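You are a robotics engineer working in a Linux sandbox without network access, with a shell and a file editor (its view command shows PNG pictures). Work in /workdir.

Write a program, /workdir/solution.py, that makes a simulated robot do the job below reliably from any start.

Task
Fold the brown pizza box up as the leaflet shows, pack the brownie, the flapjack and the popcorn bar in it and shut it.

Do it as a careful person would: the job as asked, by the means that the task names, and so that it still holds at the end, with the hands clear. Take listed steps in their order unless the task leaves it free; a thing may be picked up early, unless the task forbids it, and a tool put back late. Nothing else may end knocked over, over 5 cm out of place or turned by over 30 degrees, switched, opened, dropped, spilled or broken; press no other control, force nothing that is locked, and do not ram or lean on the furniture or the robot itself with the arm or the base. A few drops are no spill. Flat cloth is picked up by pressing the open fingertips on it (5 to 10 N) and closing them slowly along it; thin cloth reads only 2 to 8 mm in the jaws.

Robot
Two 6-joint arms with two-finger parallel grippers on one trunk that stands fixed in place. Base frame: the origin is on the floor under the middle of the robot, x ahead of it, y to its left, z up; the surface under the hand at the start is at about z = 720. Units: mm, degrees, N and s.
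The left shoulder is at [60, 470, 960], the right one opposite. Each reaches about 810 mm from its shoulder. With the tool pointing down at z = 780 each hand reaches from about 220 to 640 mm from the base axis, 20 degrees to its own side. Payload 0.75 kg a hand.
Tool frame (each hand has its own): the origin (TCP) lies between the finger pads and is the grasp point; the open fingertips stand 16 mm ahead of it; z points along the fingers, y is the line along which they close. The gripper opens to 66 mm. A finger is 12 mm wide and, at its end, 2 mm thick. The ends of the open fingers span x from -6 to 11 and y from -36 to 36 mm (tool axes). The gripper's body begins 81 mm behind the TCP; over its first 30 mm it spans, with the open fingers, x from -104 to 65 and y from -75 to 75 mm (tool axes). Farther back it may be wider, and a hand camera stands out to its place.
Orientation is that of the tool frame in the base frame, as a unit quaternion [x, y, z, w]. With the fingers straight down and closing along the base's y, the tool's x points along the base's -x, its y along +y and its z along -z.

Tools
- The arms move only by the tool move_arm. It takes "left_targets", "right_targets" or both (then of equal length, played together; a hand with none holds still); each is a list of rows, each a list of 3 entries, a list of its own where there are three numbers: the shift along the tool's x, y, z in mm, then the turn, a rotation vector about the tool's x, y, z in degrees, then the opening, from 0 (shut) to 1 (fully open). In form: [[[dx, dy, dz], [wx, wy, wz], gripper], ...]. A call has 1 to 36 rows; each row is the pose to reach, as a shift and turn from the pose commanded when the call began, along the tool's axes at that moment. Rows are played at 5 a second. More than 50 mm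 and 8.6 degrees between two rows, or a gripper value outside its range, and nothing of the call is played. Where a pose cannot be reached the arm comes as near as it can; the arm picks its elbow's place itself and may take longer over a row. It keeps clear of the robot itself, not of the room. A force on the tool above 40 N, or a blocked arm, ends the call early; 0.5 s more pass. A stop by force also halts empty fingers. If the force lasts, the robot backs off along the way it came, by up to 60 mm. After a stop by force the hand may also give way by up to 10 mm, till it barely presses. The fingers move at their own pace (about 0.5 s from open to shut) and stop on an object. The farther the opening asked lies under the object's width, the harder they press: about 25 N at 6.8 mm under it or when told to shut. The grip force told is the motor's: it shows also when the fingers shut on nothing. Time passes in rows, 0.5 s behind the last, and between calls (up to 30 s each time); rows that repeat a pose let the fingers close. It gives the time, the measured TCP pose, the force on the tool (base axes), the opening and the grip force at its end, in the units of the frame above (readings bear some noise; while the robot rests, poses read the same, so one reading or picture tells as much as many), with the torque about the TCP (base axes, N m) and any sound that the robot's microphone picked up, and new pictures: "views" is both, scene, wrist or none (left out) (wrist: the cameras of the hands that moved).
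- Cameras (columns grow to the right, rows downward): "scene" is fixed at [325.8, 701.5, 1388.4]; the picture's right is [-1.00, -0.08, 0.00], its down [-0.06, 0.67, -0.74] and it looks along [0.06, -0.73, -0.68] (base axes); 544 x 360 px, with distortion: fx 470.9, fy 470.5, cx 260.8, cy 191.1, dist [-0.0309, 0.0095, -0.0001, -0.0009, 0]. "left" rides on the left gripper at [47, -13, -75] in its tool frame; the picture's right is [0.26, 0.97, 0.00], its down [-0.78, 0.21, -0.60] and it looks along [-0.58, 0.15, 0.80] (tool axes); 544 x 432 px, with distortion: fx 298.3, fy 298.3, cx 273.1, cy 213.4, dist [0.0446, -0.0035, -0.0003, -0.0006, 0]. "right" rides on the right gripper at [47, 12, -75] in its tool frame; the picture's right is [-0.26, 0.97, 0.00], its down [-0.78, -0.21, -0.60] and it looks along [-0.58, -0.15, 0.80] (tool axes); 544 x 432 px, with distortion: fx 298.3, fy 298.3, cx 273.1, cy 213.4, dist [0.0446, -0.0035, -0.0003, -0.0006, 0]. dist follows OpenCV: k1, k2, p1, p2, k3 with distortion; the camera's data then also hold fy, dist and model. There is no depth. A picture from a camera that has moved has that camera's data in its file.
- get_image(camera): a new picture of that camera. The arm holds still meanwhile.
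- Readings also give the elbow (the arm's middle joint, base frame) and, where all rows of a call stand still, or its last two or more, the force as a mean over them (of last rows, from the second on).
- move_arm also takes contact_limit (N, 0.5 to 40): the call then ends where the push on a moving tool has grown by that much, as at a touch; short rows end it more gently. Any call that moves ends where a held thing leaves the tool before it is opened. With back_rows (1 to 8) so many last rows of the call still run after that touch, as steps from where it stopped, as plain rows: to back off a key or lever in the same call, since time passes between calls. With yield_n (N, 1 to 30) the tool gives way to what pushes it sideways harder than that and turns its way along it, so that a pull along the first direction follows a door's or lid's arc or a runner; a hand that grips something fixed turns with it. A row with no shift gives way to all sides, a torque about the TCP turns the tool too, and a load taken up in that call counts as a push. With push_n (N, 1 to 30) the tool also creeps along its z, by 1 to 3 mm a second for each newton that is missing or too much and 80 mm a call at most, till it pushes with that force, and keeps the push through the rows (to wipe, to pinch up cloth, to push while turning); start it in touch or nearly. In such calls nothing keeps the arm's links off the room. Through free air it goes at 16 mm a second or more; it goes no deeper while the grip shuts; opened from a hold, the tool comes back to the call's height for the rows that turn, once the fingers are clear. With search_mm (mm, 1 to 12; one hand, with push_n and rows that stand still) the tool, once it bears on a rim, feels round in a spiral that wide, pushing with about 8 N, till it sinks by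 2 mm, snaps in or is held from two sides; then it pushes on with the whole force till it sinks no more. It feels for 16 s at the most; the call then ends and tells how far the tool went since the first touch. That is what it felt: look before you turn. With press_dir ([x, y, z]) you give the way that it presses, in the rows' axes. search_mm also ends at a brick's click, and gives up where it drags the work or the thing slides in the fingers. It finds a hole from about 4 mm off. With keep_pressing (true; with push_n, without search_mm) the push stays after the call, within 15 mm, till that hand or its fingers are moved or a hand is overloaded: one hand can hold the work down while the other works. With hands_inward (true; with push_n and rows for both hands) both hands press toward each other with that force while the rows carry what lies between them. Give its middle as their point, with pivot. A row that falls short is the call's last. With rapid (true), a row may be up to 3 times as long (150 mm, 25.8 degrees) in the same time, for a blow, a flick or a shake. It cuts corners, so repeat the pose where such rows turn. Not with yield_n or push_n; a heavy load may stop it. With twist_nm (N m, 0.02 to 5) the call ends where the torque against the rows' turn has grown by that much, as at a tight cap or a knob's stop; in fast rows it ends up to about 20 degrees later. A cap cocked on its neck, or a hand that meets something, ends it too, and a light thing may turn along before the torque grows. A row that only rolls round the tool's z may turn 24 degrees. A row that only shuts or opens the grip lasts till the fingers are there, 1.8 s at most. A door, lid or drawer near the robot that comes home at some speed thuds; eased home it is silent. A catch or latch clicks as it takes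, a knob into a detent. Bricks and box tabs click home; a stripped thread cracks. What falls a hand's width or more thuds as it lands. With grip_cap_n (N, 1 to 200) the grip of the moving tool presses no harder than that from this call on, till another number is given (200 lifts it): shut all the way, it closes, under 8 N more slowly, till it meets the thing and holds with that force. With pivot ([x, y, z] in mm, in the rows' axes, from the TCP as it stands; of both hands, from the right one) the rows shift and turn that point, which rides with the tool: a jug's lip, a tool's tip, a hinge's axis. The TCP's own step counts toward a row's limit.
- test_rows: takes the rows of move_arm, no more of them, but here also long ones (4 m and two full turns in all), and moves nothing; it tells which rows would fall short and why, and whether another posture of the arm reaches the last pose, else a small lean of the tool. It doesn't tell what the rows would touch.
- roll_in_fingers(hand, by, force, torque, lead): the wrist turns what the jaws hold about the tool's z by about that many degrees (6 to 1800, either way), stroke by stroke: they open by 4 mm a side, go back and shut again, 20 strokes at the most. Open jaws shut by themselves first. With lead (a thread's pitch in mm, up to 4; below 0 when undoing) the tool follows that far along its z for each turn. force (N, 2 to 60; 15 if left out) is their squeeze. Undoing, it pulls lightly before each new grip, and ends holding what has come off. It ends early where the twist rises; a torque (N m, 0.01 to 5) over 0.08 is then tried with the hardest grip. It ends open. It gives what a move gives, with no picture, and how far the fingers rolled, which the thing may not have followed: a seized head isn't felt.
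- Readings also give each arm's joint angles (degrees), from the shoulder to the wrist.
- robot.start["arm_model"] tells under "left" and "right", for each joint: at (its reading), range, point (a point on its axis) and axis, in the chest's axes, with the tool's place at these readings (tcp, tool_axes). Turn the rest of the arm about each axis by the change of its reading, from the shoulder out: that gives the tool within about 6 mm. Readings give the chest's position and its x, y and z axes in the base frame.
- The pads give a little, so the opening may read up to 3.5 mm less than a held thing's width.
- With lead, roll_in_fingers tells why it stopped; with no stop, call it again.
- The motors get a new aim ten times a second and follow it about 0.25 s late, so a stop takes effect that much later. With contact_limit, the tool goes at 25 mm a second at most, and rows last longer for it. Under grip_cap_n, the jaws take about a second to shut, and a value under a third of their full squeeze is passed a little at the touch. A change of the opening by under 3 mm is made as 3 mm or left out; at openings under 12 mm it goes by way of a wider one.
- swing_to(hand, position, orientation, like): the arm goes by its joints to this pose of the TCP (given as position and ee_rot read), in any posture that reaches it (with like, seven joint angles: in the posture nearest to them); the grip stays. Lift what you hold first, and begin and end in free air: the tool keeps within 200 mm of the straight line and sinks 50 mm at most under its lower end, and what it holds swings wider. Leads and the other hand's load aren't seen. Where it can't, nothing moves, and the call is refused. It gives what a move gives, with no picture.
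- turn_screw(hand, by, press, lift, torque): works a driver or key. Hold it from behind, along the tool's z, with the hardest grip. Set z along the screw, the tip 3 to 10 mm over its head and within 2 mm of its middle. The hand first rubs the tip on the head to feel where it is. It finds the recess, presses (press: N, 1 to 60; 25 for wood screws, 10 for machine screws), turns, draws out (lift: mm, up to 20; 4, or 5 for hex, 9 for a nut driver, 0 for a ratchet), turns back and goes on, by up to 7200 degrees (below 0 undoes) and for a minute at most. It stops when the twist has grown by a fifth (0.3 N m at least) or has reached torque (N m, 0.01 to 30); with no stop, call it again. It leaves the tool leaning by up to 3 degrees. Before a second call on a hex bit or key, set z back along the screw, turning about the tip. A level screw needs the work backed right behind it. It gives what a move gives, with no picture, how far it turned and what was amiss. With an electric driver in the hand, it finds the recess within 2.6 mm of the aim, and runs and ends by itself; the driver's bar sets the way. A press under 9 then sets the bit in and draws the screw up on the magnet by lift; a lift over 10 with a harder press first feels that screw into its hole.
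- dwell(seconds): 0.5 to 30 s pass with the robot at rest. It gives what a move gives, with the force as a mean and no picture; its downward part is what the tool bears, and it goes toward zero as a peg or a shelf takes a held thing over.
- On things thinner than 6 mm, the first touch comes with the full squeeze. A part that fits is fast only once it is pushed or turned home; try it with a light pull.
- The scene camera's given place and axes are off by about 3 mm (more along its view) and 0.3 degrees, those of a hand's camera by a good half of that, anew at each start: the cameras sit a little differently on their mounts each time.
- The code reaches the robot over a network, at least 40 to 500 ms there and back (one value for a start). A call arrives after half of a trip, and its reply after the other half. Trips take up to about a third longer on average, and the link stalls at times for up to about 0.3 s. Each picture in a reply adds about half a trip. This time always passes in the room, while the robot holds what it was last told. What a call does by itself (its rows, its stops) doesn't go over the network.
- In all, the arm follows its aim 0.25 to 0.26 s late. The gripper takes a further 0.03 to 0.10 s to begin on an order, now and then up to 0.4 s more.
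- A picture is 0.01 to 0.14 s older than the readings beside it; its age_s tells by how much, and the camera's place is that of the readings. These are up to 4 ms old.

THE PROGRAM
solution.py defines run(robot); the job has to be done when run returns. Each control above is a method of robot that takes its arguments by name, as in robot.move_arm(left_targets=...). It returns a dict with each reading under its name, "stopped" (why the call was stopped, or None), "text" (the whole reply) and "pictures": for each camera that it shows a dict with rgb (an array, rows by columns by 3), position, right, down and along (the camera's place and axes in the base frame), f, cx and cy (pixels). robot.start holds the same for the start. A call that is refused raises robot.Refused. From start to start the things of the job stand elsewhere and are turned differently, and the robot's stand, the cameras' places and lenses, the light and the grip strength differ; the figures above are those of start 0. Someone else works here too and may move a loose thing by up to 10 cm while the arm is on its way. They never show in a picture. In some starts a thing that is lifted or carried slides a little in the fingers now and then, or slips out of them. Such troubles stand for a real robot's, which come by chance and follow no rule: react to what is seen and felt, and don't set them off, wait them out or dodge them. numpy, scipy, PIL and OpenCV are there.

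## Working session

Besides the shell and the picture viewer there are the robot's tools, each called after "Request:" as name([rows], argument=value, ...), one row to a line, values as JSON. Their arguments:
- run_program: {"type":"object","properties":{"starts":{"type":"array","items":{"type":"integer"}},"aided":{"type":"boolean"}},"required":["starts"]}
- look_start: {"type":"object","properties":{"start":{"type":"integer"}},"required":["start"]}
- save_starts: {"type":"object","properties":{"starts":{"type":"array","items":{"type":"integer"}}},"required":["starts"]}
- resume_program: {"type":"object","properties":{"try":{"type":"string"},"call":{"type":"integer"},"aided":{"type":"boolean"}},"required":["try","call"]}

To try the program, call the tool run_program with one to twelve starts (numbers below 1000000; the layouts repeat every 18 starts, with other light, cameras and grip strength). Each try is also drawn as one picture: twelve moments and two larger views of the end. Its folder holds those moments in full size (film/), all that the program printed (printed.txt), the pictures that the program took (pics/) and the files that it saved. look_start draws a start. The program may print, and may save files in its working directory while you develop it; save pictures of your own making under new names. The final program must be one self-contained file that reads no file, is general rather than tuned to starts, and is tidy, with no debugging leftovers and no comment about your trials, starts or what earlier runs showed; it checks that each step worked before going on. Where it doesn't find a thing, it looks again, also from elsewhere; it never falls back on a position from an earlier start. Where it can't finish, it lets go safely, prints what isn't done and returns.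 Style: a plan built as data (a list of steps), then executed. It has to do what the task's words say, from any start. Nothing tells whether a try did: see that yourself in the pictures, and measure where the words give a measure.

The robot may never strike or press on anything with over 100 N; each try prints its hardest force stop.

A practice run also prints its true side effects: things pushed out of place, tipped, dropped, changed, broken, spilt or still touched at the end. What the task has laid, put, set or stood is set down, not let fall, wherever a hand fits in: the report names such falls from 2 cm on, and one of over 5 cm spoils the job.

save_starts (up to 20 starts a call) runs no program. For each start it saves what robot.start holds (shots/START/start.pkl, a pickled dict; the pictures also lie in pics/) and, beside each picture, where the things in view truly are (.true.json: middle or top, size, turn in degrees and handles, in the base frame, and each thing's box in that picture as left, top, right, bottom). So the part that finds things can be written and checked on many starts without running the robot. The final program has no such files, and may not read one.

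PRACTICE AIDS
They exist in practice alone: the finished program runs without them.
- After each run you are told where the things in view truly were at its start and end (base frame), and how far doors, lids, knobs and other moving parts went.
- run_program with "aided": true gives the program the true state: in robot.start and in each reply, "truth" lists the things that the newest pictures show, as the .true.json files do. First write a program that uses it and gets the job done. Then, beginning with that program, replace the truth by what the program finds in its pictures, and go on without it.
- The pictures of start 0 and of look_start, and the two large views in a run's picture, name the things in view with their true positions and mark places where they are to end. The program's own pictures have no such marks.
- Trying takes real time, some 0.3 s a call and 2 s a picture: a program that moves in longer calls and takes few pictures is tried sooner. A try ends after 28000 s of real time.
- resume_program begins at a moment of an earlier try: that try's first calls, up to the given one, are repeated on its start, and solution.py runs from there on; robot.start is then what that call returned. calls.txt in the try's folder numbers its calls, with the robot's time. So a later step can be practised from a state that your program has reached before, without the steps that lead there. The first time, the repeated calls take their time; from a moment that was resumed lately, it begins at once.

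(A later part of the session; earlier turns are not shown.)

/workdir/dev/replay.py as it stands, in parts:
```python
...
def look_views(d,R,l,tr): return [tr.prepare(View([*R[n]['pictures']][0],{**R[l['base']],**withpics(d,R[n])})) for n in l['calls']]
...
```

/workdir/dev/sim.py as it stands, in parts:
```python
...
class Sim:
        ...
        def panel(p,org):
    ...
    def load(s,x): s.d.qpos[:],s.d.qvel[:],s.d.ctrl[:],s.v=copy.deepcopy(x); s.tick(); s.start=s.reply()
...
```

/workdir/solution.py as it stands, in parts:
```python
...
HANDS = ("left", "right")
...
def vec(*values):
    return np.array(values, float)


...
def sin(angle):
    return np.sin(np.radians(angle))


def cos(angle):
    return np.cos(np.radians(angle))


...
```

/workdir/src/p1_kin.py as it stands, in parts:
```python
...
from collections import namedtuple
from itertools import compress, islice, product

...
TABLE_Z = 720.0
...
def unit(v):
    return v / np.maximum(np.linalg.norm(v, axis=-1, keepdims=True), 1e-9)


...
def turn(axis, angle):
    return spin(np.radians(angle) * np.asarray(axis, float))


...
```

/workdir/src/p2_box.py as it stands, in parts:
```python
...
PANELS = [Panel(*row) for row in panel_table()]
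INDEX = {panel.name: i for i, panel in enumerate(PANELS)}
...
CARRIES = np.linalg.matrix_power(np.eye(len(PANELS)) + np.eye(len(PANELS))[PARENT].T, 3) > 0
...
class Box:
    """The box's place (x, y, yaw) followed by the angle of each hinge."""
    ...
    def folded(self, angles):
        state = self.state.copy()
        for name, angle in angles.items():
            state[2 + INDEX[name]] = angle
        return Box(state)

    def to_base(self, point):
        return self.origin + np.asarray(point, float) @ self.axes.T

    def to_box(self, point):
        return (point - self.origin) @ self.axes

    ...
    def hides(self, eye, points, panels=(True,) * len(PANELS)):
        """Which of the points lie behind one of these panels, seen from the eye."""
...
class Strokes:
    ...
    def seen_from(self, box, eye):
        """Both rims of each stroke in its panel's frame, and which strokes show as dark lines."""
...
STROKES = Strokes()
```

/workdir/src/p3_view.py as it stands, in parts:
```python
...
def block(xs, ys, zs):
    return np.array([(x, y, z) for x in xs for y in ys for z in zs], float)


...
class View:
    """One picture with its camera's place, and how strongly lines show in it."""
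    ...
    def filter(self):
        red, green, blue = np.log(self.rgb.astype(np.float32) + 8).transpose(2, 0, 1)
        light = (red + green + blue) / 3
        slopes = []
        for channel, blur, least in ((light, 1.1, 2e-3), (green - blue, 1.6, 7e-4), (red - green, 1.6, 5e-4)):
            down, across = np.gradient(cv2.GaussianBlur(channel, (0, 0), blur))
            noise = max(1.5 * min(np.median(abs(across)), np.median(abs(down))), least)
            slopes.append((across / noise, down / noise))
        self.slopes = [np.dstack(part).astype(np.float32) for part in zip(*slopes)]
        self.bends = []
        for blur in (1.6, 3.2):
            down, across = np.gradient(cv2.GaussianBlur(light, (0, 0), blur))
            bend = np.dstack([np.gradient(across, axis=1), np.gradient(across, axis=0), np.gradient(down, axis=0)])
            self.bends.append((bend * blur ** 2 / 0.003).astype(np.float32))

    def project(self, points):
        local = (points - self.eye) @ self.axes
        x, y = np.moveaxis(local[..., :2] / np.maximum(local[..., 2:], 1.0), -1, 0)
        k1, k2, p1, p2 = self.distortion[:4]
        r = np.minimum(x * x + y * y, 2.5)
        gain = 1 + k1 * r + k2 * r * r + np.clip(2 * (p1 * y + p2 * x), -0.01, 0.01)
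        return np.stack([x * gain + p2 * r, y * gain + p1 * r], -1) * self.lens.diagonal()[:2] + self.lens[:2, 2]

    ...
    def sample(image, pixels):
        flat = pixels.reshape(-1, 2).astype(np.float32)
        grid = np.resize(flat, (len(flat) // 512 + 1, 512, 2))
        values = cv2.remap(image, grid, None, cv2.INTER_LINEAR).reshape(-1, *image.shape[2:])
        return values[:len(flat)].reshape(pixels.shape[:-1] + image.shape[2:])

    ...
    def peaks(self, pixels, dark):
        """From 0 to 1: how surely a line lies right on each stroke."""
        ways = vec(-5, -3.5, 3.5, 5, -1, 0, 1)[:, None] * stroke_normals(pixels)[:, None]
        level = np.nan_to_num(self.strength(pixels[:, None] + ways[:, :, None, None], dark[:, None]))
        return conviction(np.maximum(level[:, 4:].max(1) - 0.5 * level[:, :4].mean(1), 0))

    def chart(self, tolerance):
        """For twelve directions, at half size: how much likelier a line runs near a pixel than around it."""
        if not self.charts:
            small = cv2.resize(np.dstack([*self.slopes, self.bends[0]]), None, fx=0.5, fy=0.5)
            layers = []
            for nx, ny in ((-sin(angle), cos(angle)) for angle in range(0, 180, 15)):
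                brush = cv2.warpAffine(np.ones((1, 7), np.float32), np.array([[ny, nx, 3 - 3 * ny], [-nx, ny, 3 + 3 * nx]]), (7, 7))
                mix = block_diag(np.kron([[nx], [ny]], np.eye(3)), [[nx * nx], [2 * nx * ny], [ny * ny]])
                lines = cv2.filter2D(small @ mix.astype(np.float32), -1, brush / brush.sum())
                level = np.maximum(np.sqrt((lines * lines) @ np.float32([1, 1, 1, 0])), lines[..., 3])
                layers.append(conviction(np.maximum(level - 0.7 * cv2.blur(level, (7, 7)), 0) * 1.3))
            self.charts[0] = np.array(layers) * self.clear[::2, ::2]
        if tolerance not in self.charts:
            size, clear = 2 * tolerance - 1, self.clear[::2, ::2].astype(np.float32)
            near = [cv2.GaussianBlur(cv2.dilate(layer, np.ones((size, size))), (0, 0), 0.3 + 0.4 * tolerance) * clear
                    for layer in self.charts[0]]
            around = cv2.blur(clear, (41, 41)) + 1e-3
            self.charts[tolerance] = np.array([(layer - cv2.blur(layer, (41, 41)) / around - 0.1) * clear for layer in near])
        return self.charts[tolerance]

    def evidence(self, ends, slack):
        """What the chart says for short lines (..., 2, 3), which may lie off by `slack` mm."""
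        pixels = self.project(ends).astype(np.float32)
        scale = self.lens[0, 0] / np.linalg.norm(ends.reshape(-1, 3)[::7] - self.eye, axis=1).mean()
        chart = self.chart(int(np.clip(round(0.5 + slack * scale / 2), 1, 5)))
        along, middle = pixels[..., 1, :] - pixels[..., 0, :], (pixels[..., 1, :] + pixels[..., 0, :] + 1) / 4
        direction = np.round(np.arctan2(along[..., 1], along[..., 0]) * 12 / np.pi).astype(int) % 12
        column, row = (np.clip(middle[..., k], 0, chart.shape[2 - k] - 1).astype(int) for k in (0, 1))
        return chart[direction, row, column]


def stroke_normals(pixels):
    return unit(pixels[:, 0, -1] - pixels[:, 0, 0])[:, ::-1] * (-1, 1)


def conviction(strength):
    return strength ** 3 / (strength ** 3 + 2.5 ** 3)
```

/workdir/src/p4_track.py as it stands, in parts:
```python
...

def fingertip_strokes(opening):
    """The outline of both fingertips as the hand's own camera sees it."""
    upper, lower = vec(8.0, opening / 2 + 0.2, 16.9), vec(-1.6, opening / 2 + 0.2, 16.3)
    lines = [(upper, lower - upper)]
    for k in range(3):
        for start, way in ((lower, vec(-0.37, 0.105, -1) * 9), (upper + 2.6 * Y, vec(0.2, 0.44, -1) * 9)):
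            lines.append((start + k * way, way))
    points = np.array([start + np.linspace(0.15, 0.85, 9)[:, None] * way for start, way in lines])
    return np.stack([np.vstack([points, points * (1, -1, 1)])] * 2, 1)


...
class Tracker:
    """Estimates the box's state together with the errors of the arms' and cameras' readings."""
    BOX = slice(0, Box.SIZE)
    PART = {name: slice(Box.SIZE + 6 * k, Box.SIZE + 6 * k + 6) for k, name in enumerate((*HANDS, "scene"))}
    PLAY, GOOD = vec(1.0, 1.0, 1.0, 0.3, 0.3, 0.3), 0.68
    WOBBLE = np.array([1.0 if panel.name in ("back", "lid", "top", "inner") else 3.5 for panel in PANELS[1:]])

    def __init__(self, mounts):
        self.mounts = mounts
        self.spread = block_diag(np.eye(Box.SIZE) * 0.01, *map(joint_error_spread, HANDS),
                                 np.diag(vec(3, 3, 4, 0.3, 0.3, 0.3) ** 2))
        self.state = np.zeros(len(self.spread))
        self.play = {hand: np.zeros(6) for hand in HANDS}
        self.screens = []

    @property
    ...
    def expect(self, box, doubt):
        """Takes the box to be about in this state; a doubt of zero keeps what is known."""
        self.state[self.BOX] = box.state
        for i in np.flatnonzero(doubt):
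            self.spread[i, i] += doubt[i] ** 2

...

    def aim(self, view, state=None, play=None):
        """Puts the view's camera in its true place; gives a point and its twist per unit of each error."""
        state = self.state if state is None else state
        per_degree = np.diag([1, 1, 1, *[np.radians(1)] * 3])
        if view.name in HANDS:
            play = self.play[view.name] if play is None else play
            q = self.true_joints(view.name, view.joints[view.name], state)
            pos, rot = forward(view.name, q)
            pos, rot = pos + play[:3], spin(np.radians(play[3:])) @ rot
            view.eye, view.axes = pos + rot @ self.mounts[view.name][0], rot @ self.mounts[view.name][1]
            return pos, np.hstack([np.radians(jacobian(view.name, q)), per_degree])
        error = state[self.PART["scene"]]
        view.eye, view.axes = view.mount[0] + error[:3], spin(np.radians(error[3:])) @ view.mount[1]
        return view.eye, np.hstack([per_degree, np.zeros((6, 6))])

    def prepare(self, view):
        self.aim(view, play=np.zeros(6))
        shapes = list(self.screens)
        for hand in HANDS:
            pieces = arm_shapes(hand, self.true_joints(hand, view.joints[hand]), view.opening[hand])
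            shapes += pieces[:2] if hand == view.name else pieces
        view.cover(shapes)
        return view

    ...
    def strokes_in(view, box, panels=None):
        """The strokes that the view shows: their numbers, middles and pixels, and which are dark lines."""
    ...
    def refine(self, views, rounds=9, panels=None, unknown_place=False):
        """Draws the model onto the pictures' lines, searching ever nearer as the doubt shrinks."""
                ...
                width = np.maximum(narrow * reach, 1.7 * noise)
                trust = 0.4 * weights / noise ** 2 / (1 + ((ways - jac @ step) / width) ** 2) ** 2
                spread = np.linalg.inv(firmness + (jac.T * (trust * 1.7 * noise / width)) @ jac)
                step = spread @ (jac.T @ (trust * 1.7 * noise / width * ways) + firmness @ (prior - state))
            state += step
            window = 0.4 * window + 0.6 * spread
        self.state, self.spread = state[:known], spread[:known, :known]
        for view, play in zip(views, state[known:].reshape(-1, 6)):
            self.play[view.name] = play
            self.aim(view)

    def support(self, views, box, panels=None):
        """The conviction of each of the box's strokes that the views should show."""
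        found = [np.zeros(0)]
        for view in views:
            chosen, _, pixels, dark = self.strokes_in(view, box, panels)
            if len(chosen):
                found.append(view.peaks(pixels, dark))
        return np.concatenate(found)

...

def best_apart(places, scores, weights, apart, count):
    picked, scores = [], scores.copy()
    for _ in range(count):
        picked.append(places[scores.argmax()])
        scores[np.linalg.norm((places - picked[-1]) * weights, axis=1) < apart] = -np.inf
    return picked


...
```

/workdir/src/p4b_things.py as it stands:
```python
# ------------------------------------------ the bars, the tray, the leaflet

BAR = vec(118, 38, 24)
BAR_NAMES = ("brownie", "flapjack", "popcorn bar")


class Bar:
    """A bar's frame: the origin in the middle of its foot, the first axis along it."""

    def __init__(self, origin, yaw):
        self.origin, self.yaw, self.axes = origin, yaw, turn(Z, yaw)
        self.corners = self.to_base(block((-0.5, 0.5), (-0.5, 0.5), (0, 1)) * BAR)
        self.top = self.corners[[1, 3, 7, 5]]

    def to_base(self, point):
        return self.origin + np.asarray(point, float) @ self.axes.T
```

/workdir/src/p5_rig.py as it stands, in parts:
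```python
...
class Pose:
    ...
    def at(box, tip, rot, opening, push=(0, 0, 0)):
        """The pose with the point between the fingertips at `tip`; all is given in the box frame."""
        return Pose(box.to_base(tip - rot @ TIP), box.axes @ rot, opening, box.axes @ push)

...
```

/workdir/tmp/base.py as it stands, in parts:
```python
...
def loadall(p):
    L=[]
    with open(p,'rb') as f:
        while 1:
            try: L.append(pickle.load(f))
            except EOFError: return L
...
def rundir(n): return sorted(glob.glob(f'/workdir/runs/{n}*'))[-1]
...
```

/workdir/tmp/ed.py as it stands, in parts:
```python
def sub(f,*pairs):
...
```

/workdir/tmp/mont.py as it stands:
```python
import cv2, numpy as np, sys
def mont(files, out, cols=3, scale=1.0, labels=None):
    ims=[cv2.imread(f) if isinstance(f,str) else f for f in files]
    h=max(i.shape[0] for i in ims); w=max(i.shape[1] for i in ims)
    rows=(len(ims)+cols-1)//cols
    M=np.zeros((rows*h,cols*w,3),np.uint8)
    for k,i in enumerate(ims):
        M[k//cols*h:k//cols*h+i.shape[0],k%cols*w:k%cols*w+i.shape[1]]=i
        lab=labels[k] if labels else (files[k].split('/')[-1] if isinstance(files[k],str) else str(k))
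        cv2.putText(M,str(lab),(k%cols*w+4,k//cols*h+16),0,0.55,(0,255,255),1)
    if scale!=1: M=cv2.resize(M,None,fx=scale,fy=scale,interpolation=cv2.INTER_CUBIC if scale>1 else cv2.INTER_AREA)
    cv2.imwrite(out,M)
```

View /workdir/tmp/a.png

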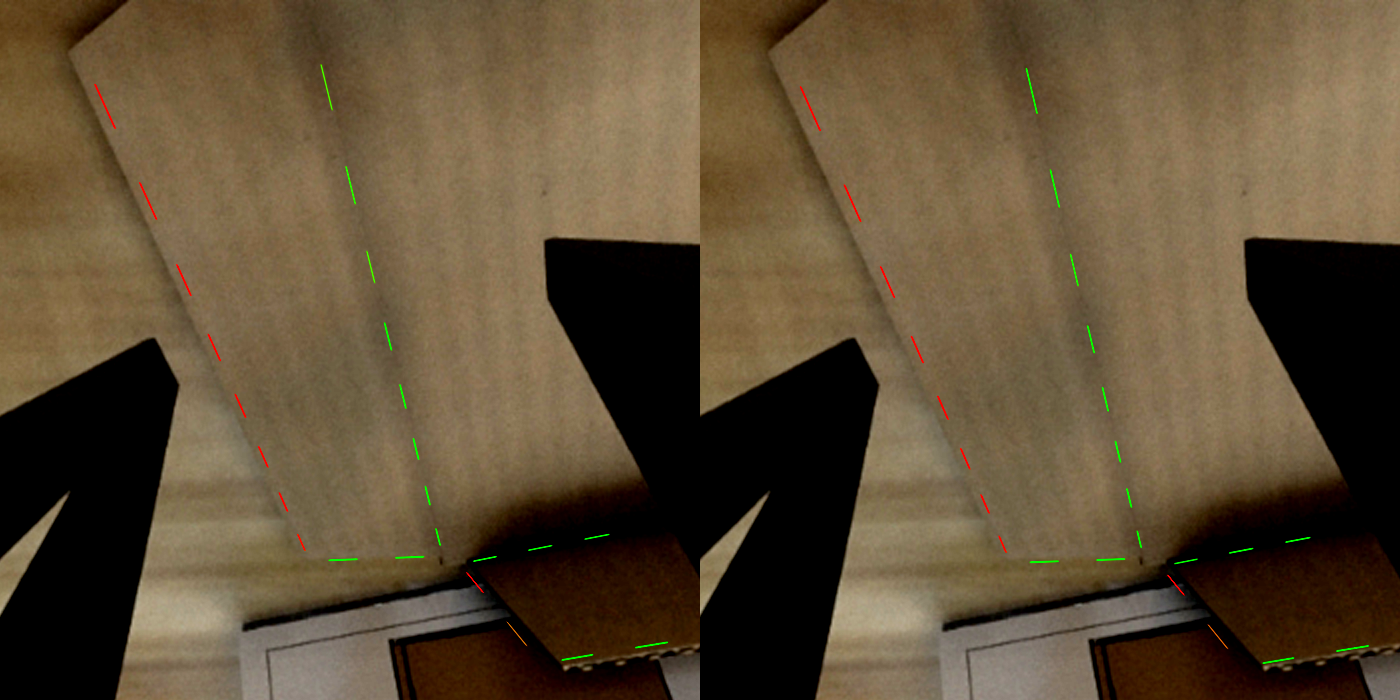

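```bash
cd /workdir; export OMP_NUM_THREADS=1; ls shots/3 shots/3/pics; cat > tmp/sh.py <<'E'
exec(open('/workdir/tmp/base.py').read()); import json,os; cv2.setNumThreads(1)
def shot(s):
    r=pickle.load(open(f'/workdir/shots/{s}/start.pkl','rb')); T={}
    for f in glob.glob(f'/workdir/shots/{s}/pics/*.true.json'):
        j=json.load(open(f)); j=j['things'] if isinstance(j,dict) else j
        T.update({t['name']:t for t in j})
    tr=Tracker({h:View(h,r).mount for h in HANDS})
    return tr,{n:tr.prepare(View(n,r)) for n in r['pictures']},T
E
python3 - <<'E'
exec(open('/workdir/tmp/sh.py').read())
ims=[];acc=[]
for s in range(18):
    tr,V,T=shot(s); v=V['scene']; ims.append(cv2.resize(v.rgb[...,::-1],(272,180),interpolation=cv2.INTER_AREA)); o=''
    for n in BAR_NAMES:
        if n not in T: o+=' -'; continue
        b=Bar(vec(*T[n]['centre'])-12*Z,T[n]['yaw']); px=v.project(b.to_base(block(np.linspace(-45,45,9),(-6,0,6),[24]))); ok=v.sample(v.clear,px)>0
        if ok.sum()<5: o+=' -'; continue
        c=np.log(np.median(v.sample(v.rgb,px)[ok],0)+8); o+=f' [{c.mean():.1f} {c[0]-c[1]:.2f} {c[1]-c[2]:.2f}]'
    print(s,o,T.get('flapjack',{}).get('centre'),T.get('flapjack',{}).get('yaw'))
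    if 'leaflet' in T and s in (1,8,12):
        t=T['leaflet']; g=np.array([[(a,-86+182*h/322,265*h/322) for a in range(-230,230)] for h in range(340,-20,-1)])
        acc.append(v.sample(v.rgb,v.project(vec(*t['centre'][:2],720)+g@turn(Z,t['yaw']).T))[...,::-1])
a=np.vstack([np.hstack(ims[k:k+6]) for k in(0,6,12)]); b=np.hstack(acc); cv2.imwrite('tmp/a.png',np.vstack([a,np.pad(b,((0,0),(0,a.shape[1]-b.shape[1]),(0,0)))]))
E
```

```text
shots/3:
pics
start.pkl

shots/3/pics:
000_left.json
000_left.png
000_left.true.json
000_right.json
000_right.png
000_right.true.json
000_scene.json
000_scene.png
000_scene.true.json
0  [4.0 0.06 -0.02] [4.5 0.17 0.50] [4.9 -0.01 0.20] [511.0, 232.0, 736.0] -123.0
1  [4.3 0.12 0.00] [4.9 0.21 0.47] [5.2 0.03 0.20] [429.0, 220.0, 736.0] -9.0
2  [4.1 0.10 -0.05] [4.7 0.22 0.44] [5.0 0.03 0.20] [385.0, 369.0, 736.0] 67.0
3  [4.4 0.10 0.00] [4.9 0.21 0.47] [5.1 0.00 0.20] [456.0, 265.0, 736.0] -159.0
4  - - [4.9 0.01 0.19] [460.0, 180.0, 736.0] 158.0
5  - [4.7 0.20 0.45] [5.1 0.02 0.17] [380.0, 195.0, 736.0] 131.0
6  [4.2 0.11 -0.05] [4.8 0.26 0.46] [5.0 0.06 0.21] [325.0, 355.0, 736.0] 104.0
7  [4.1 0.12 0.02] [4.7 0.22 0.48] [5.0 0.01 0.23] [300.0, 318.0, 736.0] -78.0
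8  - - [5.0 0.03 0.31] [354.0, 243.0, 736.0] -134.0
9  [4.0 0.05 -0.04] [4.6 0.15 0.42] [4.9 -0.03 0.16] [428.0, 234.0, 736.0] -91.0
10  [4.3 0.13 0.00] [4.8 0.21 0.48] - [514.0, 310.0, 736.0] -125.0
11  [4.1 0.05 -0.05] [4.6 0.14 0.39] [5.0 -0.01 0.18] [449.0, 287.0, 736.0] -60.0
12  [4.4 0.09 -0.01] [4.9 0.20 0.45] [5.2 0.03 0.21] [376.0, 305.0, 736.0] 38.0
13  [4.1 0.12 -0.03] [4.7 0.20 0.39] [5.0 0.01 0.21] [452.0, 215.0, 736.0] 0.0
14  - [4.6 0.25 0.57] [4.9 0.11 0.30] [491.0, 195.0, 736.0] -36.0
15  [4.0 0.02 -0.06] [4.4 0.24 0.39] [4.7 0.04 0.21] [436.0, 243.0, 736.0] -160.0
16  [4.3 -0.01 -0.09] - - [600.0, 161.0, 736.0] -122.0
17  - - - [451.0, 122.0, 736.0] -49.0
```

View /workdir/tmp/a.png

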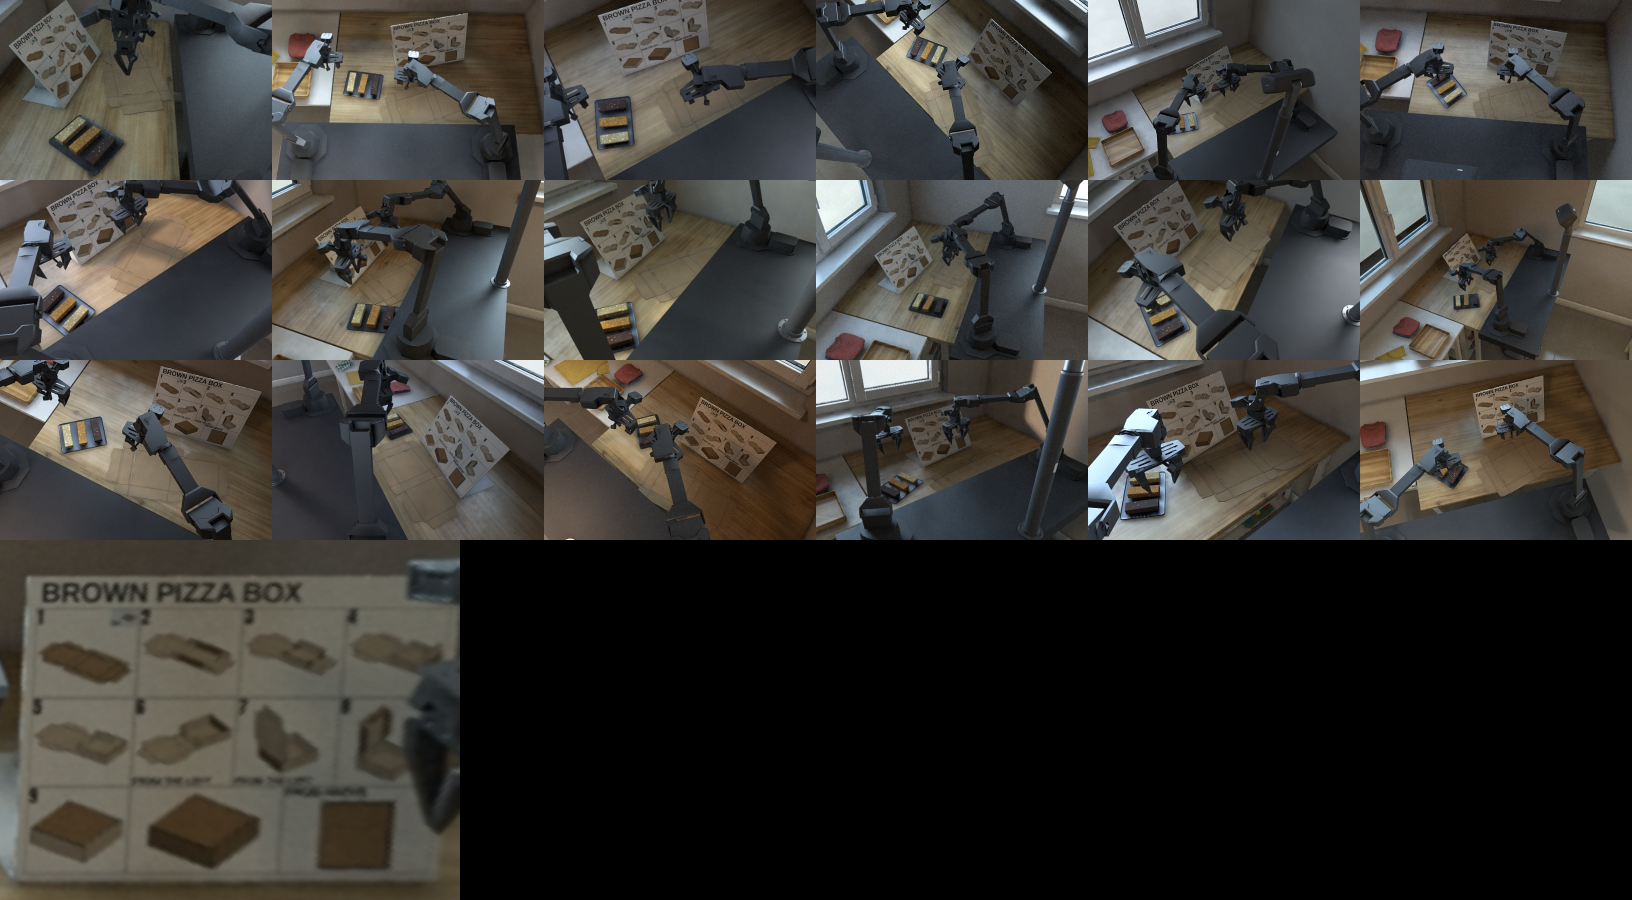

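```bash
cd /workdir; export OMP_NUM_THREADS=1; cat tmp/ed.py; sed -n 1,14p src/p1_kin.py; cp -r src tmp/src_before_vision; python3 - <<'E'
exec(open('tmp/ed.py').read())
sub('src/p3_view.py',
("""        light = (red + green + blue) / 3
        slopes = []
""","""        light = (red + green + blue) / 3
        self.colours = cv2.blur(np.dstack([light, red - green, green - blue]), (5, 5))[::2, ::2]
        slopes = []
"""),
("        if not self.charts:\n","        if 0 not in self.charts:\n"),
("""        return chart[direction, row, column]
""","""        return chart[direction, row, column]

    def likeness(self, points, colour):
        \"\"\"Above zero where the picture has about this colour: its light, redness and yellowness, as logarithms.\"\"\"
        if colour not in self.charts:
            misfit = (((self.colours - colour) / (0.5, 0.09, 0.13)) ** 2).sum(2)
            self.charts[colour] = ((np.exp(-0.5 * misfit) - 0.25) * self.clear[::2, ::2]).astype(np.float32)
        return self.sample(self.charts[colour], self.project(points) / 2)
"""))
s=open('src/p4_track.py').read()
a=s.index("    def support(self, views"); b=s.index("def best_apart")
s=s[:a]+'''    def support(self, views, panels=None):
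        """For each panel: how many of its strokes lie on lines in the hands' views, and how many should show."""
        box, sums = self.box, np.zeros((2, len(PANELS)))
        for view in views:
            chosen, _, pixels, dark = self.strokes_in(view, box, panels)
            if len(chosen) and view.name in HANDS:
                np.add.at(sums.T, STROKES.panel[chosen], np.c_[view.peaks(pixels, dark), np.ones(len(chosen))])
        return sums

    def likely_places(self, views, panels, slid):
        """The places within `slid` mm at which these panels' strokes meet the most lines."""
        box, step = self.box, 1.8 + slid / 35
        places, scores = places_around(box.state[:3], slid, 0.3 * slid, step, step / 2.2), 0
        for view in views:
            rims = STROKES.place(box, STROKES.seen_from(box, view.eye)[0], panels[STROKES.panel])[:, 0, ::8]
            rims = rims[~box.hides(view.eye, rims.mean(1))][::1 if view.name in HANDS else 2]
            scores += place_scores(partial(view.evidence, slack=step), box.to_box(rims), places)
        return [Box(np.r_[place, box.state[3:]]) for place in best_apart(places, scores, (1, 1, 2), 2.2 * step, 3)]

    def scan(self, views, ranges):
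        """Sets the first of these hinges, and the others together, to where their panels meet the most lines."""
        box, moved = self.box, CARRIES[[INDEX[name] for name in ranges]].any(0)
        low, high = np.array(list(ranges.values()), float).T
        lever = 190 if moved[INDEX["lid"]] else 80 if moved[INDEX["front"]] else 50
        slack = 1.5 if len(ranges) == 1 else 2.5 + lever / 40
        shares = [np.linspace(0, 1, int(np.radians(span.sum()) * lever / slack) + 1) for span in np.split(high - low, [1])]
        boxes = [box.folded(dict(zip(ranges, low + (high - low) * np.r_[first, [others] * (len(ranges) - 1)])))
                 for first, others in product(*shares)]
        ends = np.array([STROKES.place(box, STROKES.points[:, None, ::8], moved[STROKES.panel])[:, 0] for box in boxes])
        scores = np.zeros(len(boxes))
        for view in views:
            hidden = box.hides(view.eye, ends.mean(2).reshape(-1, 3), ~moved).reshape(len(boxes), -1)
            scores += (view.evidence(ends, slack + 0.5) * ~hidden).sum(1) * (1 if view.name in HANDS else 0.5)
        self.state[self.BOX] = boxes[scores.argmax()].state

    def fit(self, views, box, ranges, slid):
        """Draws the box onto the views from this state; gives the support of each panel."""
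        loose = np.array([panel.name in ranges for panel in PANELS])
        wobble = (abs(box.state[3:]) > 2) * self.WOBBLE * (1 if slid > 5 else 0.2)
        self.expect(box, np.r_[min(slid, 2.5) * vec(1, 1, 0.4), wobble])
        if ranges:
            errors, known = self.state[Box.SIZE:].copy(), self.spread
            self.refine(views, 3, ~CARRIES[loose].any(0), slid > 5)
            for names in [ranges] * (len(ranges) > 1) + [[name] for name in ranges]:
                self.scan(views, {name: ranges[name] for name in names})
            self.state[Box.SIZE:], self.spread = errors, known
            self.expect(self.box, np.r_[0, 0, 3 * loose])
        self.refine(views, 9 if slid < 1 else 6, unknown_place=slid > 5)
        return self.support(views)

    def mend(self, views, found, shown):
        """Looks for the standing panels that have been pushed out of their places."""
        for i in np.flatnonzero((found < 0.45 * shown) & (shown > 4) & (self.box.rots[:, 2, 2] < 0.9)):
            name, state, spread = PANELS[i].name, self.state.copy(), self.spread.copy()
            if self.WOBBLE[i - 1] > 1:
                self.scan(views, {name: (self.box[name] - 45, self.box[name] + 25)})
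                self.expect(self.box, 3 * (np.arange(Box.SIZE) == 2 + i))
                self.refine(views, 3, CARRIES[i])
                now, count = self.support(views, CARRIES[i]).sum(1)
                if now < 0.6 * count or now < found[CARRIES[i]].sum() + 2.5:
                    self.state, self.spread = state, spread

    def locate(self, views, ranges, slid, guesses=()):
        """Finds the box within `slid` mm and its hinges within their ranges; tells whether it did."""
        fixed = ~CARRIES[[INDEX[name] for name in ranges]].any(0)
        before = best = self.state, self.spread, np.zeros((2, 1))
        for box in guesses or (self.likely_places(views, fixed, slid) if slid > 5 else [self.box]):
            self.state, self.spread = before[0].copy(), before[1].copy()
            support = self.fit(views, box, ranges, slid)
            if (support - best[2]).sum(1) @ (1, -self.FAIR) > 0 and support[0].sum() > 6:
                best = self.state, self.spread, support
                if support.sum(1) @ (1, -self.GOOD) > 2:
                    break
        self.state, self.spread, support = best
        if best is not before and slid > 5:
            self.mend(views, *support)
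        return best is not before


def places_around(middle, reach, swing, step, turn_step):
    """A grid of places (x, y, yaw)."""
    shifts, turns = (np.arange(-(most // by), most // by + 1) * by for most, by in ((reach, step), (swing, turn_step)))
    places = block(shifts, shifts, turns)
    return middle + places[np.hypot(places[:, 0], places[:, 1]) <= reach]


def place_scores(measure, points, places):
    """The sum of a measure over a thing's points, with the thing in each place on the table."""
    scores = np.zeros(len(places))
    for yaw in np.unique(places[:, 2]):
        which = places[:, 2] == yaw
        origins = places[which] * (1, 1, 0) + TABLE_Z * Z
        scores[which] = measure(origins.reshape(-1, *[1] * (points.ndim - 1), 3) + points @ turn(Z, yaw).T).sum(1)
    return scores


'''+s[b:]
s=s.replace("PLAY, GOOD = vec(1.0, 1.0, 1.0, 0.3, 0.3, 0.3), 0.68","PLAY, FAIR, GOOD = vec(1.0, 1.0, 1.0, 0.3, 0.3, 0.3), 0.5, 0.7")
s=s.replace("""        self.play = {hand: np.zeros(6) for hand in HANDS}
        self.screens = []
""","")
s=s.replace("def aim(self, view, state=None, play=None):","def aim(self, view, state, play):")
s=s.replace("""error.\"\"\"
        state = self.state if state is None else state
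""","""error.\"\"\"
""")
s=s.replace("            play = self.play[view.name] if play is None else play\n","")
s=s.replace("""        error = state[self.PART["scene"]]
""","""        looseness = vec(2, 2, 2, 0, 0, 0)
        error = state[self.PART["scene"]] + looseness * play
""").replace("np.hstack([per_degree, np.zeros((6, 6))])","np.hstack([per_degree, np.diag(looseness)])")
s=s.replace("""        self.aim(view, play=np.zeros(6))
        shapes = list(self.screens)
""","""        self.aim(view, self.state, np.zeros(6))
        shapes = [PLATFORM_BLOCK]
""")
s=s.replace("""            self.play[view.name] = play
            self.aim(view)
""","""            self.aim(view, self.state, play)
""")
s=s.replace("def fingertip_strokes(","PLATFORM_BLOCK = block((-200, 181), (-560, 560), (800, 833))\n\n\ndef fingertip_strokes(")
open('src/p4_track.py','w').write(s)
s=open('src/p1_kin.py').read().replace("from itertools","from functools import partial\nfrom itertools",1); open('src/p1_kin.py','w').write(s)
open('src/p4b_things.py','w').write('''# ------------------------------------------ the bars, the tray, the leaflet

BAR, BAR_FOOT = vec(118, 38, 24), 3.5
BAR_COLOURS = {"brownie": (4.1, 0.10, 0.0), "flapjack": (4.7, 0.21, 0.47), "popcorn bar": (5.0, 0.03, 0.22)}
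BAR_NAMES = tuple(BAR_COLOURS)


def rectangle(length, width, height):
    return block((-0.5, 0.5), (-0.5, 0.5), [1])[[0, 1, 3, 2]] * (length, width, height)


def rim(corners):
    return list(zip(corners, np.roll(corners, -1, 0)))


class Pattern:
    """How a thing on the table is known: by straight lines, and by the colours at some points."""

    def __init__(self, lines, spots=()):
        knots = [np.linspace(a, b, int(np.sqrt(np.linalg.norm(b - a) / 7)) + 1) for a, b in lines]
        self.lines = np.array([pair for line in knots for pair in zip(line, line[1:])])
        self.spots, self.size = spots, np.linalg.norm(self.lines[..., :2], axis=-1).max()

    def scores(self, views, places, slack):
        return sum(place_scores(partial(view.evidence, slack=slack), self.lines, places)
                   + sum(place_scores(partial(view.likeness, colour=colour), points, places)
                         for colour, points in self.spots) for view in views)

    def find(self, views, middle, reach, swing):
        """The likeliest place within so many mm and degrees of `middle`, and its score for each line."""
        step, found = max(reach / 22, 5), []
        places = places_around(middle, reach, swing, step, np.degrees(1.3 * step / self.size))
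        for place in best_apart(places, self.scores(views, places, step), (1, 1, np.radians(self.size)), 3 * step, 4):
            for fine in (step / 2.5, step / 6):
                angle = np.degrees(fine / self.size)
                places = places_around(place, 4 * fine, 3.5 * angle, fine, angle)
                scores = self.scores(views, places, fine)
                place = places[scores.argmax()]
            found.append((place, scores.max() / len(self.lines)))
        return max(found, key=lambda item: item[1])


def on_leaflet(*points):
    """Points given across and up the leaflet's leaning page, in the frame of its stand."""
    return np.array([(across, 0.565 * up - 86, 0.823 * up) for across, up in points])


BAR_TOP = rectangle(*BAR) + BAR_FOOT * Z
BAR_SPOTS = block((-48, -16, 16, 48), (-9, 9), BAR_TOP[:1, 2])
BAR_PATTERNS = {name: Pattern(rim(BAR_TOP), [(colour, BAR_SPOTS)]) for name, colour in BAR_COLOURS.items()}
ON_TRAY = dict(zip(BAR_NAMES, (-70 * Y, 0 * Y, 70 * Y)))
TRAY_RIM, PAGE = rectangle(160, 220, 7), on_leaflet((-210, 0), (210, 0), (210, 305), (-210, 305))
TRAY = Pattern(rim(TRAY_RIM) + [line for shift in ON_TRAY.values() for line in rim(BAR_TOP + shift)],
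               [(BAR_COLOURS[name], BAR_SPOTS + shift) for name, shift in ON_TRAY.items()])
LEAFLET = Pattern(rim(PAGE) + [on_leaflet((-203, up), (203, up)) for up in (95, 182, 272)]
                  + [on_leaflet((across, low), (across, high))
                     for across, low, high in ((-102, 7, 272), (0, 95, 272), (102, 95, 272), (51, 7, 95))])


def placed(points, place):
    return vec(*place[:2], TABLE_Z) + points @ turn(Z, place[2]).T


class Bar:
    """A bar's frame: the origin in the middle of its foot, the first axis along it."""

    def __init__(self, place):
        self.place, self.origin, self.axes = place, placed(BAR_FOOT * Z, place), turn(Z, place[2])
        self.top = placed(BAR_TOP, place)

    def to_base(self, point):
        return self.origin + np.asarray(point, float) @ self.axes.T


''')
E
cat > tmp/th.py <<'E'
exec(open('/workdir/tmp/sh.py').read()); np.set_printoptions(precision=0)
LEAF=eval([l for l in open('/workdir/dev/aided.py') if l.startswith('LEAF=')][0][5:])
def one(s):
    tr,V,T=shot(s); vs=[V[c] for c in os.environ.get('C','scene left right').split()]; t=time.process_time(); w=lambda e:np.r_[e[:2],(e[2]+180)%360-180]
    p,c=LEAFLET.find(vs,vec(680,-130,-90),300,30); t1=time.process_time()
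    q,d=TRAY.find(vs,vec(440,240,0),280,180); f=T['flapjack']
    return f"{s} leaf {p-LEAF[s]} {c:.2f} {t1-t:.1f}s tray {w(q-(*f['centre'][:2],f['yaw']))} {d:.2f} {time.process_time()-t1:.1f}s"
import multiprocessing as mp
for r in mp.Pool(2).imap(one,range(18)): print(r)
E
python3 tmp/th.py
```

```text
def sub(f,*pairs):
    s=open(f).read()
    for a,b in pairs:
        if isinstance(a,tuple):
            assert s.count(a[0])==1,(f,a[0],s.count(a[0]))
            i=s.index(a[0]); j=s.index(a[1],i) if a[1] else len(s); s=s[:i]+b+s[j:]
        else:
            assert s.count(a)==1,(f,a,s.count(a)); s=s.replace(a,b)
    open(f,'w').write(s)
"""Folds the pizza box, packs the three bars and shuts the lid.

Lengths are in mm, forces in N; angles are in degrees, joint angles in radians.
"""
import re
from collections import namedtuple
from itertools import compress, islice, product

import cv2
import numpy as np
from scipy.linalg import block_diag
from scipy.spatial import ConvexHull, cKDTree
from scipy.spatial.transform import Rotation

0 leaf [-12. -37.  -0.] 0.13 1.6s tray [ 7. -2.  0.] 0.50 4.7s
1 leaf [ 22. 121.  -6.] 0.13 1.4s tray [-5. -5.  3.] 1.04 4.0s
2 leaf [-0. -8. -0.] 0.23 1.2s tray [-1. -7. -1.] 0.98 4.7s
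3 leaf [-6. -4. -3.] 0.15 1.5s tray [6. 6. 3.] 1.29 4.9s
4 leaf [-0. 41.  6.] 0.13 1.5s tray [ 2. 14.  5.] 0.96 4.6s
5 leaf [-18.  -7.  -2.] 0.21 1.4s tray [-9. -6.  3.] 1.00 4.3s
6 leaf [  7. -12.  -3.] 0.10 1.4s tray [10.  2.  4.] 0.42 4.7s
7 leaf [  -2. -120.    5.] 0.10 1.5s tray [  5. -11.   1.] 0.74 4.6s
8 leaf [ -6. -93.  -3.] 0.12 1.1s tray [-90. -94.   2.] 0.19 4.2s
9 leaf [  37. -335.   31.] 0.08 1.5s tray [-16.   4.   3.] 0.90 4.2s
10 leaf [ 4. 85. -3.] 0.14 1.4s tray [ -5. -24.  -0.] 0.61 4.4s
11 leaf [  47. -283.   32.] 0.10 1.4s tray [11. -3.  0.] 1.15 4.2s
12 leaf [-7. -9. -2.] 0.22 1.1s tray [2. 8. 3.] 0.93 4.3s
13 leaf [-12.  -3.   4.] 0.21 1.4s tray [  4. -10.   3.] 0.84 4.2s
14 leaf [ 5. 19. -2.] 0.15 1.4s tray [ 4.  7. -1.] 0.74 4.5s
15 leaf [ -3. -23.   0.] 0.08 1.2s tray [2. 5. 6.] 0.66 4.0s
16 leaf [-62. 296.  22.] 0.04 1.4s tray [ 8. -2.  4.] 0.71 4.3s
17 leaf [-7. -9. -2.] 0.20 1.0s tray [25. -2. -3.] 0.58 4.8s
```

```bash
cd /workdir; export OMP_NUM_THREADS=1; cat > tmp/lf.py <<'E'
exec(open('/workdir/dev/replay.py').read().split("def one")[0])
LEAF=eval([l for l in open('/workdir/dev/aided.py') if l.startswith('LEAF=')][0][5:]); ims=[]
def grid(foot,lean): return np.array([[(a,foot+sin(lean)*h,cos(lean)*h) for a in range(-230,230)] for h in range(340,-20,-1)])
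for s in (3,4,9,12):
    d=rundir(f'026_start{s}'); R=loadall(d+'/log.pkl'); L=loadall(d+'/looks.pkl'); C=[]
    for l in L[3:]:
        tr=Tracker(l['mounts']); tr.state,tr.spread=l['post']
        for n in l['calls']:
            c,p=[*R[n]['pictures'].items()][0]
            if c in HANDS: C.append((unit(placed(vec(0,-30,80),LEAF[s])-p['position'])@p['along'],n,l,tr))
    C.sort(key=lambda c:-c[0]); vs=[look_views(d,R,dict(l,calls=[n]),tr)[0] for _,n,l,tr in C[:24:2]]; best=[]
    for lean in range(22,42,2):
        for foot in range(-96,-72,2):
            g=np.array([[(a,foot+sin(lean)*h,cos(lean)*h) for a in range(-200,200,3)] for h in range(280,5,-3)]); P=placed(g,LEAF[s]); A=[]
            for v in vs:
                px=v.project(P); a=v.sample(v.colours[...,0].copy(),px/2); a=a-cv2.GaussianBlur(a,(0,0),4); A.append(np.clip(a,-.2,.2)*cv2.erode(v.sample(v.clear,px),np.ones((7,7))))
            A=np.array(A); best.append(((A.sum(0)**2-(A**2).sum(0)).sum()/(A**2).sum(),lean,foot))
    best.sort(); print(s,np.array(best[-3:]).round(2).tolist()); P=placed(grid(best[-1][2],best[-1][1]),LEAF[s]); W=np.array([v.sample(v.clear,v.project(P)) for v in vs])[...,None]
    im=(sum(v.sample(v.rgb,v.project(P)).astype(float)*w for v,w in zip(vs,W))/(W.sum(0)+1e-6)); ims.append(im[...,::-1].astype('uint8'))
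    for a,h in((190,40),(-25,50),(120,45)): c=np.log(im[340-h,230+a]+8); print(f' [{c.mean():.1f} {c[0]-c[1]:.2f} {c[1]-c[2]:.2f}]',end='')
    print()
cv2.imwrite('/workdir/tmp/a.png',np.hstack(ims))
E
python3 tmp/lf.py
```

```text
3 [[3.18, 30.0, -94.0], [3.2, 30.0, -96.0], [3.24, 32.0, -96.0]]
 [4.2 0.04 0.11] [3.4 0.24 0.34] [3.5 0.22 0.42]
4 [[0.64, 30.0, -96.0], [0.64, 40.0, -76.0], [0.67, 40.0, -74.0]]
 [4.2 0.08 0.18] [3.7 0.15 0.29] [4.0 0.07 0.10]
9 [[4.64, 34.0, -96.0], [4.66, 30.0, -92.0], [4.66, 32.0, -94.0]]
 [4.8 -0.00 0.03] [4.2 0.20 0.30] [4.0 0.25 0.34]
12 [[1.35, 30.0, -96.0], [1.37, 26.0, -96.0], [1.39, 28.0, -96.0]]
 [4.3 0.09 0.12] [3.6 0.33 0.50] [3.7 0.33 0.46]
```

View /workdir/tmp/a.png

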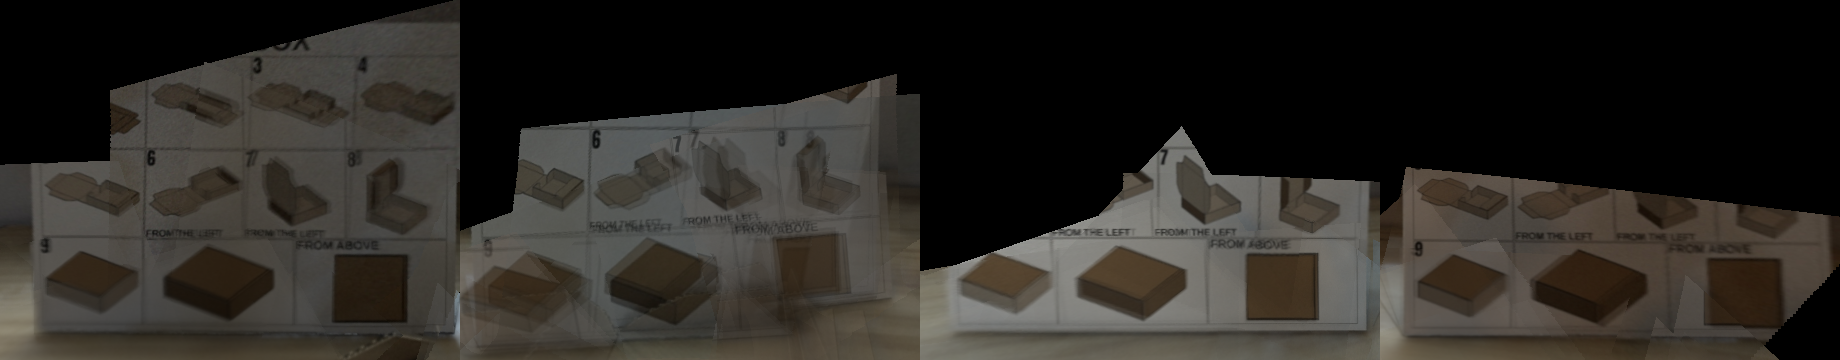

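```bash
cd /workdir; export OMP_NUM_THREADS=1; python3 - <<'E'
exec(open('tmp/ed.py').read())
sub('src/p3_view.py',
("""        return self.sample(self.charts[colour], self.project(points) / 2)
""","""        return self.sample(self.charts[colour], self.project(points) / 2)

    def browner(self, pairs):
        \"\"\"Above zero where the first point of a pair shows darker and warmer than the second.\"\"\"
        pixels = self.project(pairs)
        brown = self.sample(self.colours @ np.float32([-2, 6, 5]), pixels / 2)
        return (np.clip(brown[..., 0] - brown[..., 1], -0.3, 1) - 0.25) * self.sample(self.clear, pixels).all(-1)
"""))
sub('src/p4b_things.py',
(("class Pattern:","    def find("),'''class Pattern:
    """How a thing on the table is known: by straight lines, and by what a view measures at some spots."""

    def __init__(self, lines, spots):
        knots = [np.linspace(a, b, int(np.sqrt(np.linalg.norm(b - a) / 7)) + 1) for a, b in lines]
        self.lines = np.array([pair for line in knots for pair in zip(line, line[1:])])
        self.spots, self.size = spots, np.linalg.norm(self.lines[..., :2], axis=-1).max()

    def scores(self, views, places, slack):
        signs = self.spots + [(partial(View.evidence, slack=slack), self.lines)] * (slack < 8)
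        return sum(place_scores(partial(measure, view), points, places) for view in views for measure, points in signs)

'''),
("0.565 * up - 86, 0.823 * up","up * sin(30) - 92, up * cos(30) + 3"),
(("BAR_PATTERNS =","def placed"),'''BAR_LOOKS = {name: partial(View.likeness, colour=colour) for name, colour in BAR_COLOURS.items()}
BAR_PATTERNS = {name: Pattern(rim(BAR_TOP), [(looks, BAR_SPOTS)]) for name, looks in BAR_LOOKS.items()}
ON_TRAY = dict(zip(BAR_NAMES, (-70 * Y, 0 * Y, 70 * Y)))
TRAY_RIM = rectangle(160, 220, 7)
TRAY = Pattern(rim(TRAY_RIM) + [line for shift in ON_TRAY.values() for line in rim(BAR_TOP + shift)],
               [(BAR_LOOKS[name], BAR_SPOTS[[0, 3, 4, 7]] + shift) for name, shift in ON_TRAY.items()])
PAGE = on_leaflet((-210, -4), (210, -4), (210, 305), (-210, 305))
DRAWINGS = [*product((-152, -51, 48, 152), (138, 220)), (-154, 52), (-26, 48), (126, 44)]
LEAFLET = Pattern(rim(PAGE) + [on_leaflet((-203, up), (203, up)) for up in (94, 183, 273)]
                  + [on_leaflet((across, 94), (across, 273)) for across in (-102, 0, 102)],
                  [(View.browner, np.array([on_leaflet(middle, np.add(middle, beside)) for middle in DRAWINGS
                                            for beside in product((-46, 46), (-28, 28))]))])


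'''))
E
python3 tmp/th.py; grep -n "86,0\|leaf" dev/sim.py | cut -c1-260
```

```text
0 leaf [ 1. -1. -1.] 0.83 1.5s tray [ 4. -2. -2.] 0.32 0.9s
1 leaf [10.  4.  4.] 0.70 0.9s tray [-5. -5.  1.] 0.83 0.7s
2 leaf [ 8. -5. -0.] 0.90 1.3s tray [-1. -7. -0.] 0.79 1.0s
3 leaf [  3. -13.  -2.] 0.77 0.9s tray [6. 6. 2.] 1.06 1.1s
4 leaf [ 9. 47. 10.] 0.63 1.3s tray [ 2. 14.  5.] 0.82 0.9s
5 leaf [-5. -6.  0.] 0.64 1.3s tray [-11.  -6.   2.] 0.78 1.3s
6 leaf [ 6. -7. -4.] 0.66 1.0s tray [13.  3.  3.] 0.35 0.7s
7 leaf [ -0. -10.   7.] 0.36 1.7s tray [ 3. -9. -1.] 0.57 1.2s
8 leaf [ 5. 11. -0.] 0.98 0.9s tray [ 37. -62.  -4.] 0.09 0.7s
9 leaf [14. 15.  6.] 0.82 0.9s tray [-16.   4.   4.] 0.74 0.9s
10 leaf [17. 77.  1.] 0.93 1.4s tray [ -5. -26.  -2.] 0.52 1.3s
11 leaf [  6. -17.   4.] 0.42 1.2s tray [11. -3.  0.] 0.98 1.0s
12 leaf [-2. -3. -1.] 0.94 1.4s tray [2. 7. 1.] 0.73 1.0s
13 leaf [ 4. -3.  2.] 0.94 1.3s tray [  4. -10.   3.] 0.70 1.0s
14 leaf [13.  3.  0.] 0.96 1.8s tray [ 4.  7. -1.] 0.62 1.2s
15 leaf [-2. -5. -5.] 0.52 1.3s tray [2. 5. 5.] 0.53 0.9s
16 leaf [17. 21.  5.] 0.77 1.3s tray [ 8. -2.  4.] 0.60 1.0s
17 leaf [ 4. -1. -2.] 0.70 1.0s tray [25. -2. -4.] 0.45 0.8s
12:        s.leaf=vec(*T['leaflet']['centre'][:2],T['leaflet']['yaw']) if 'leaflet' in T else vec(*LEAF.get(start%18,(max(far+110,place[0]+310),place[1],-90)))
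34:        asset+=f'<mesh name="leaf" vertex="{S([(x,y,z) for x in(-210,210) for y,z in((-86,0),(96,0),(96,265))])}"/>'
38:<geom name="platform" type="box" pos="0 0 .823" size=".18 .6 .01"/><geom name="leaflet" type="mesh" mesh="leaf" pos="{S([*s.leaf[:2],720])}" euler="0 0 {np.radians(s.leaf[2])}"/>
```

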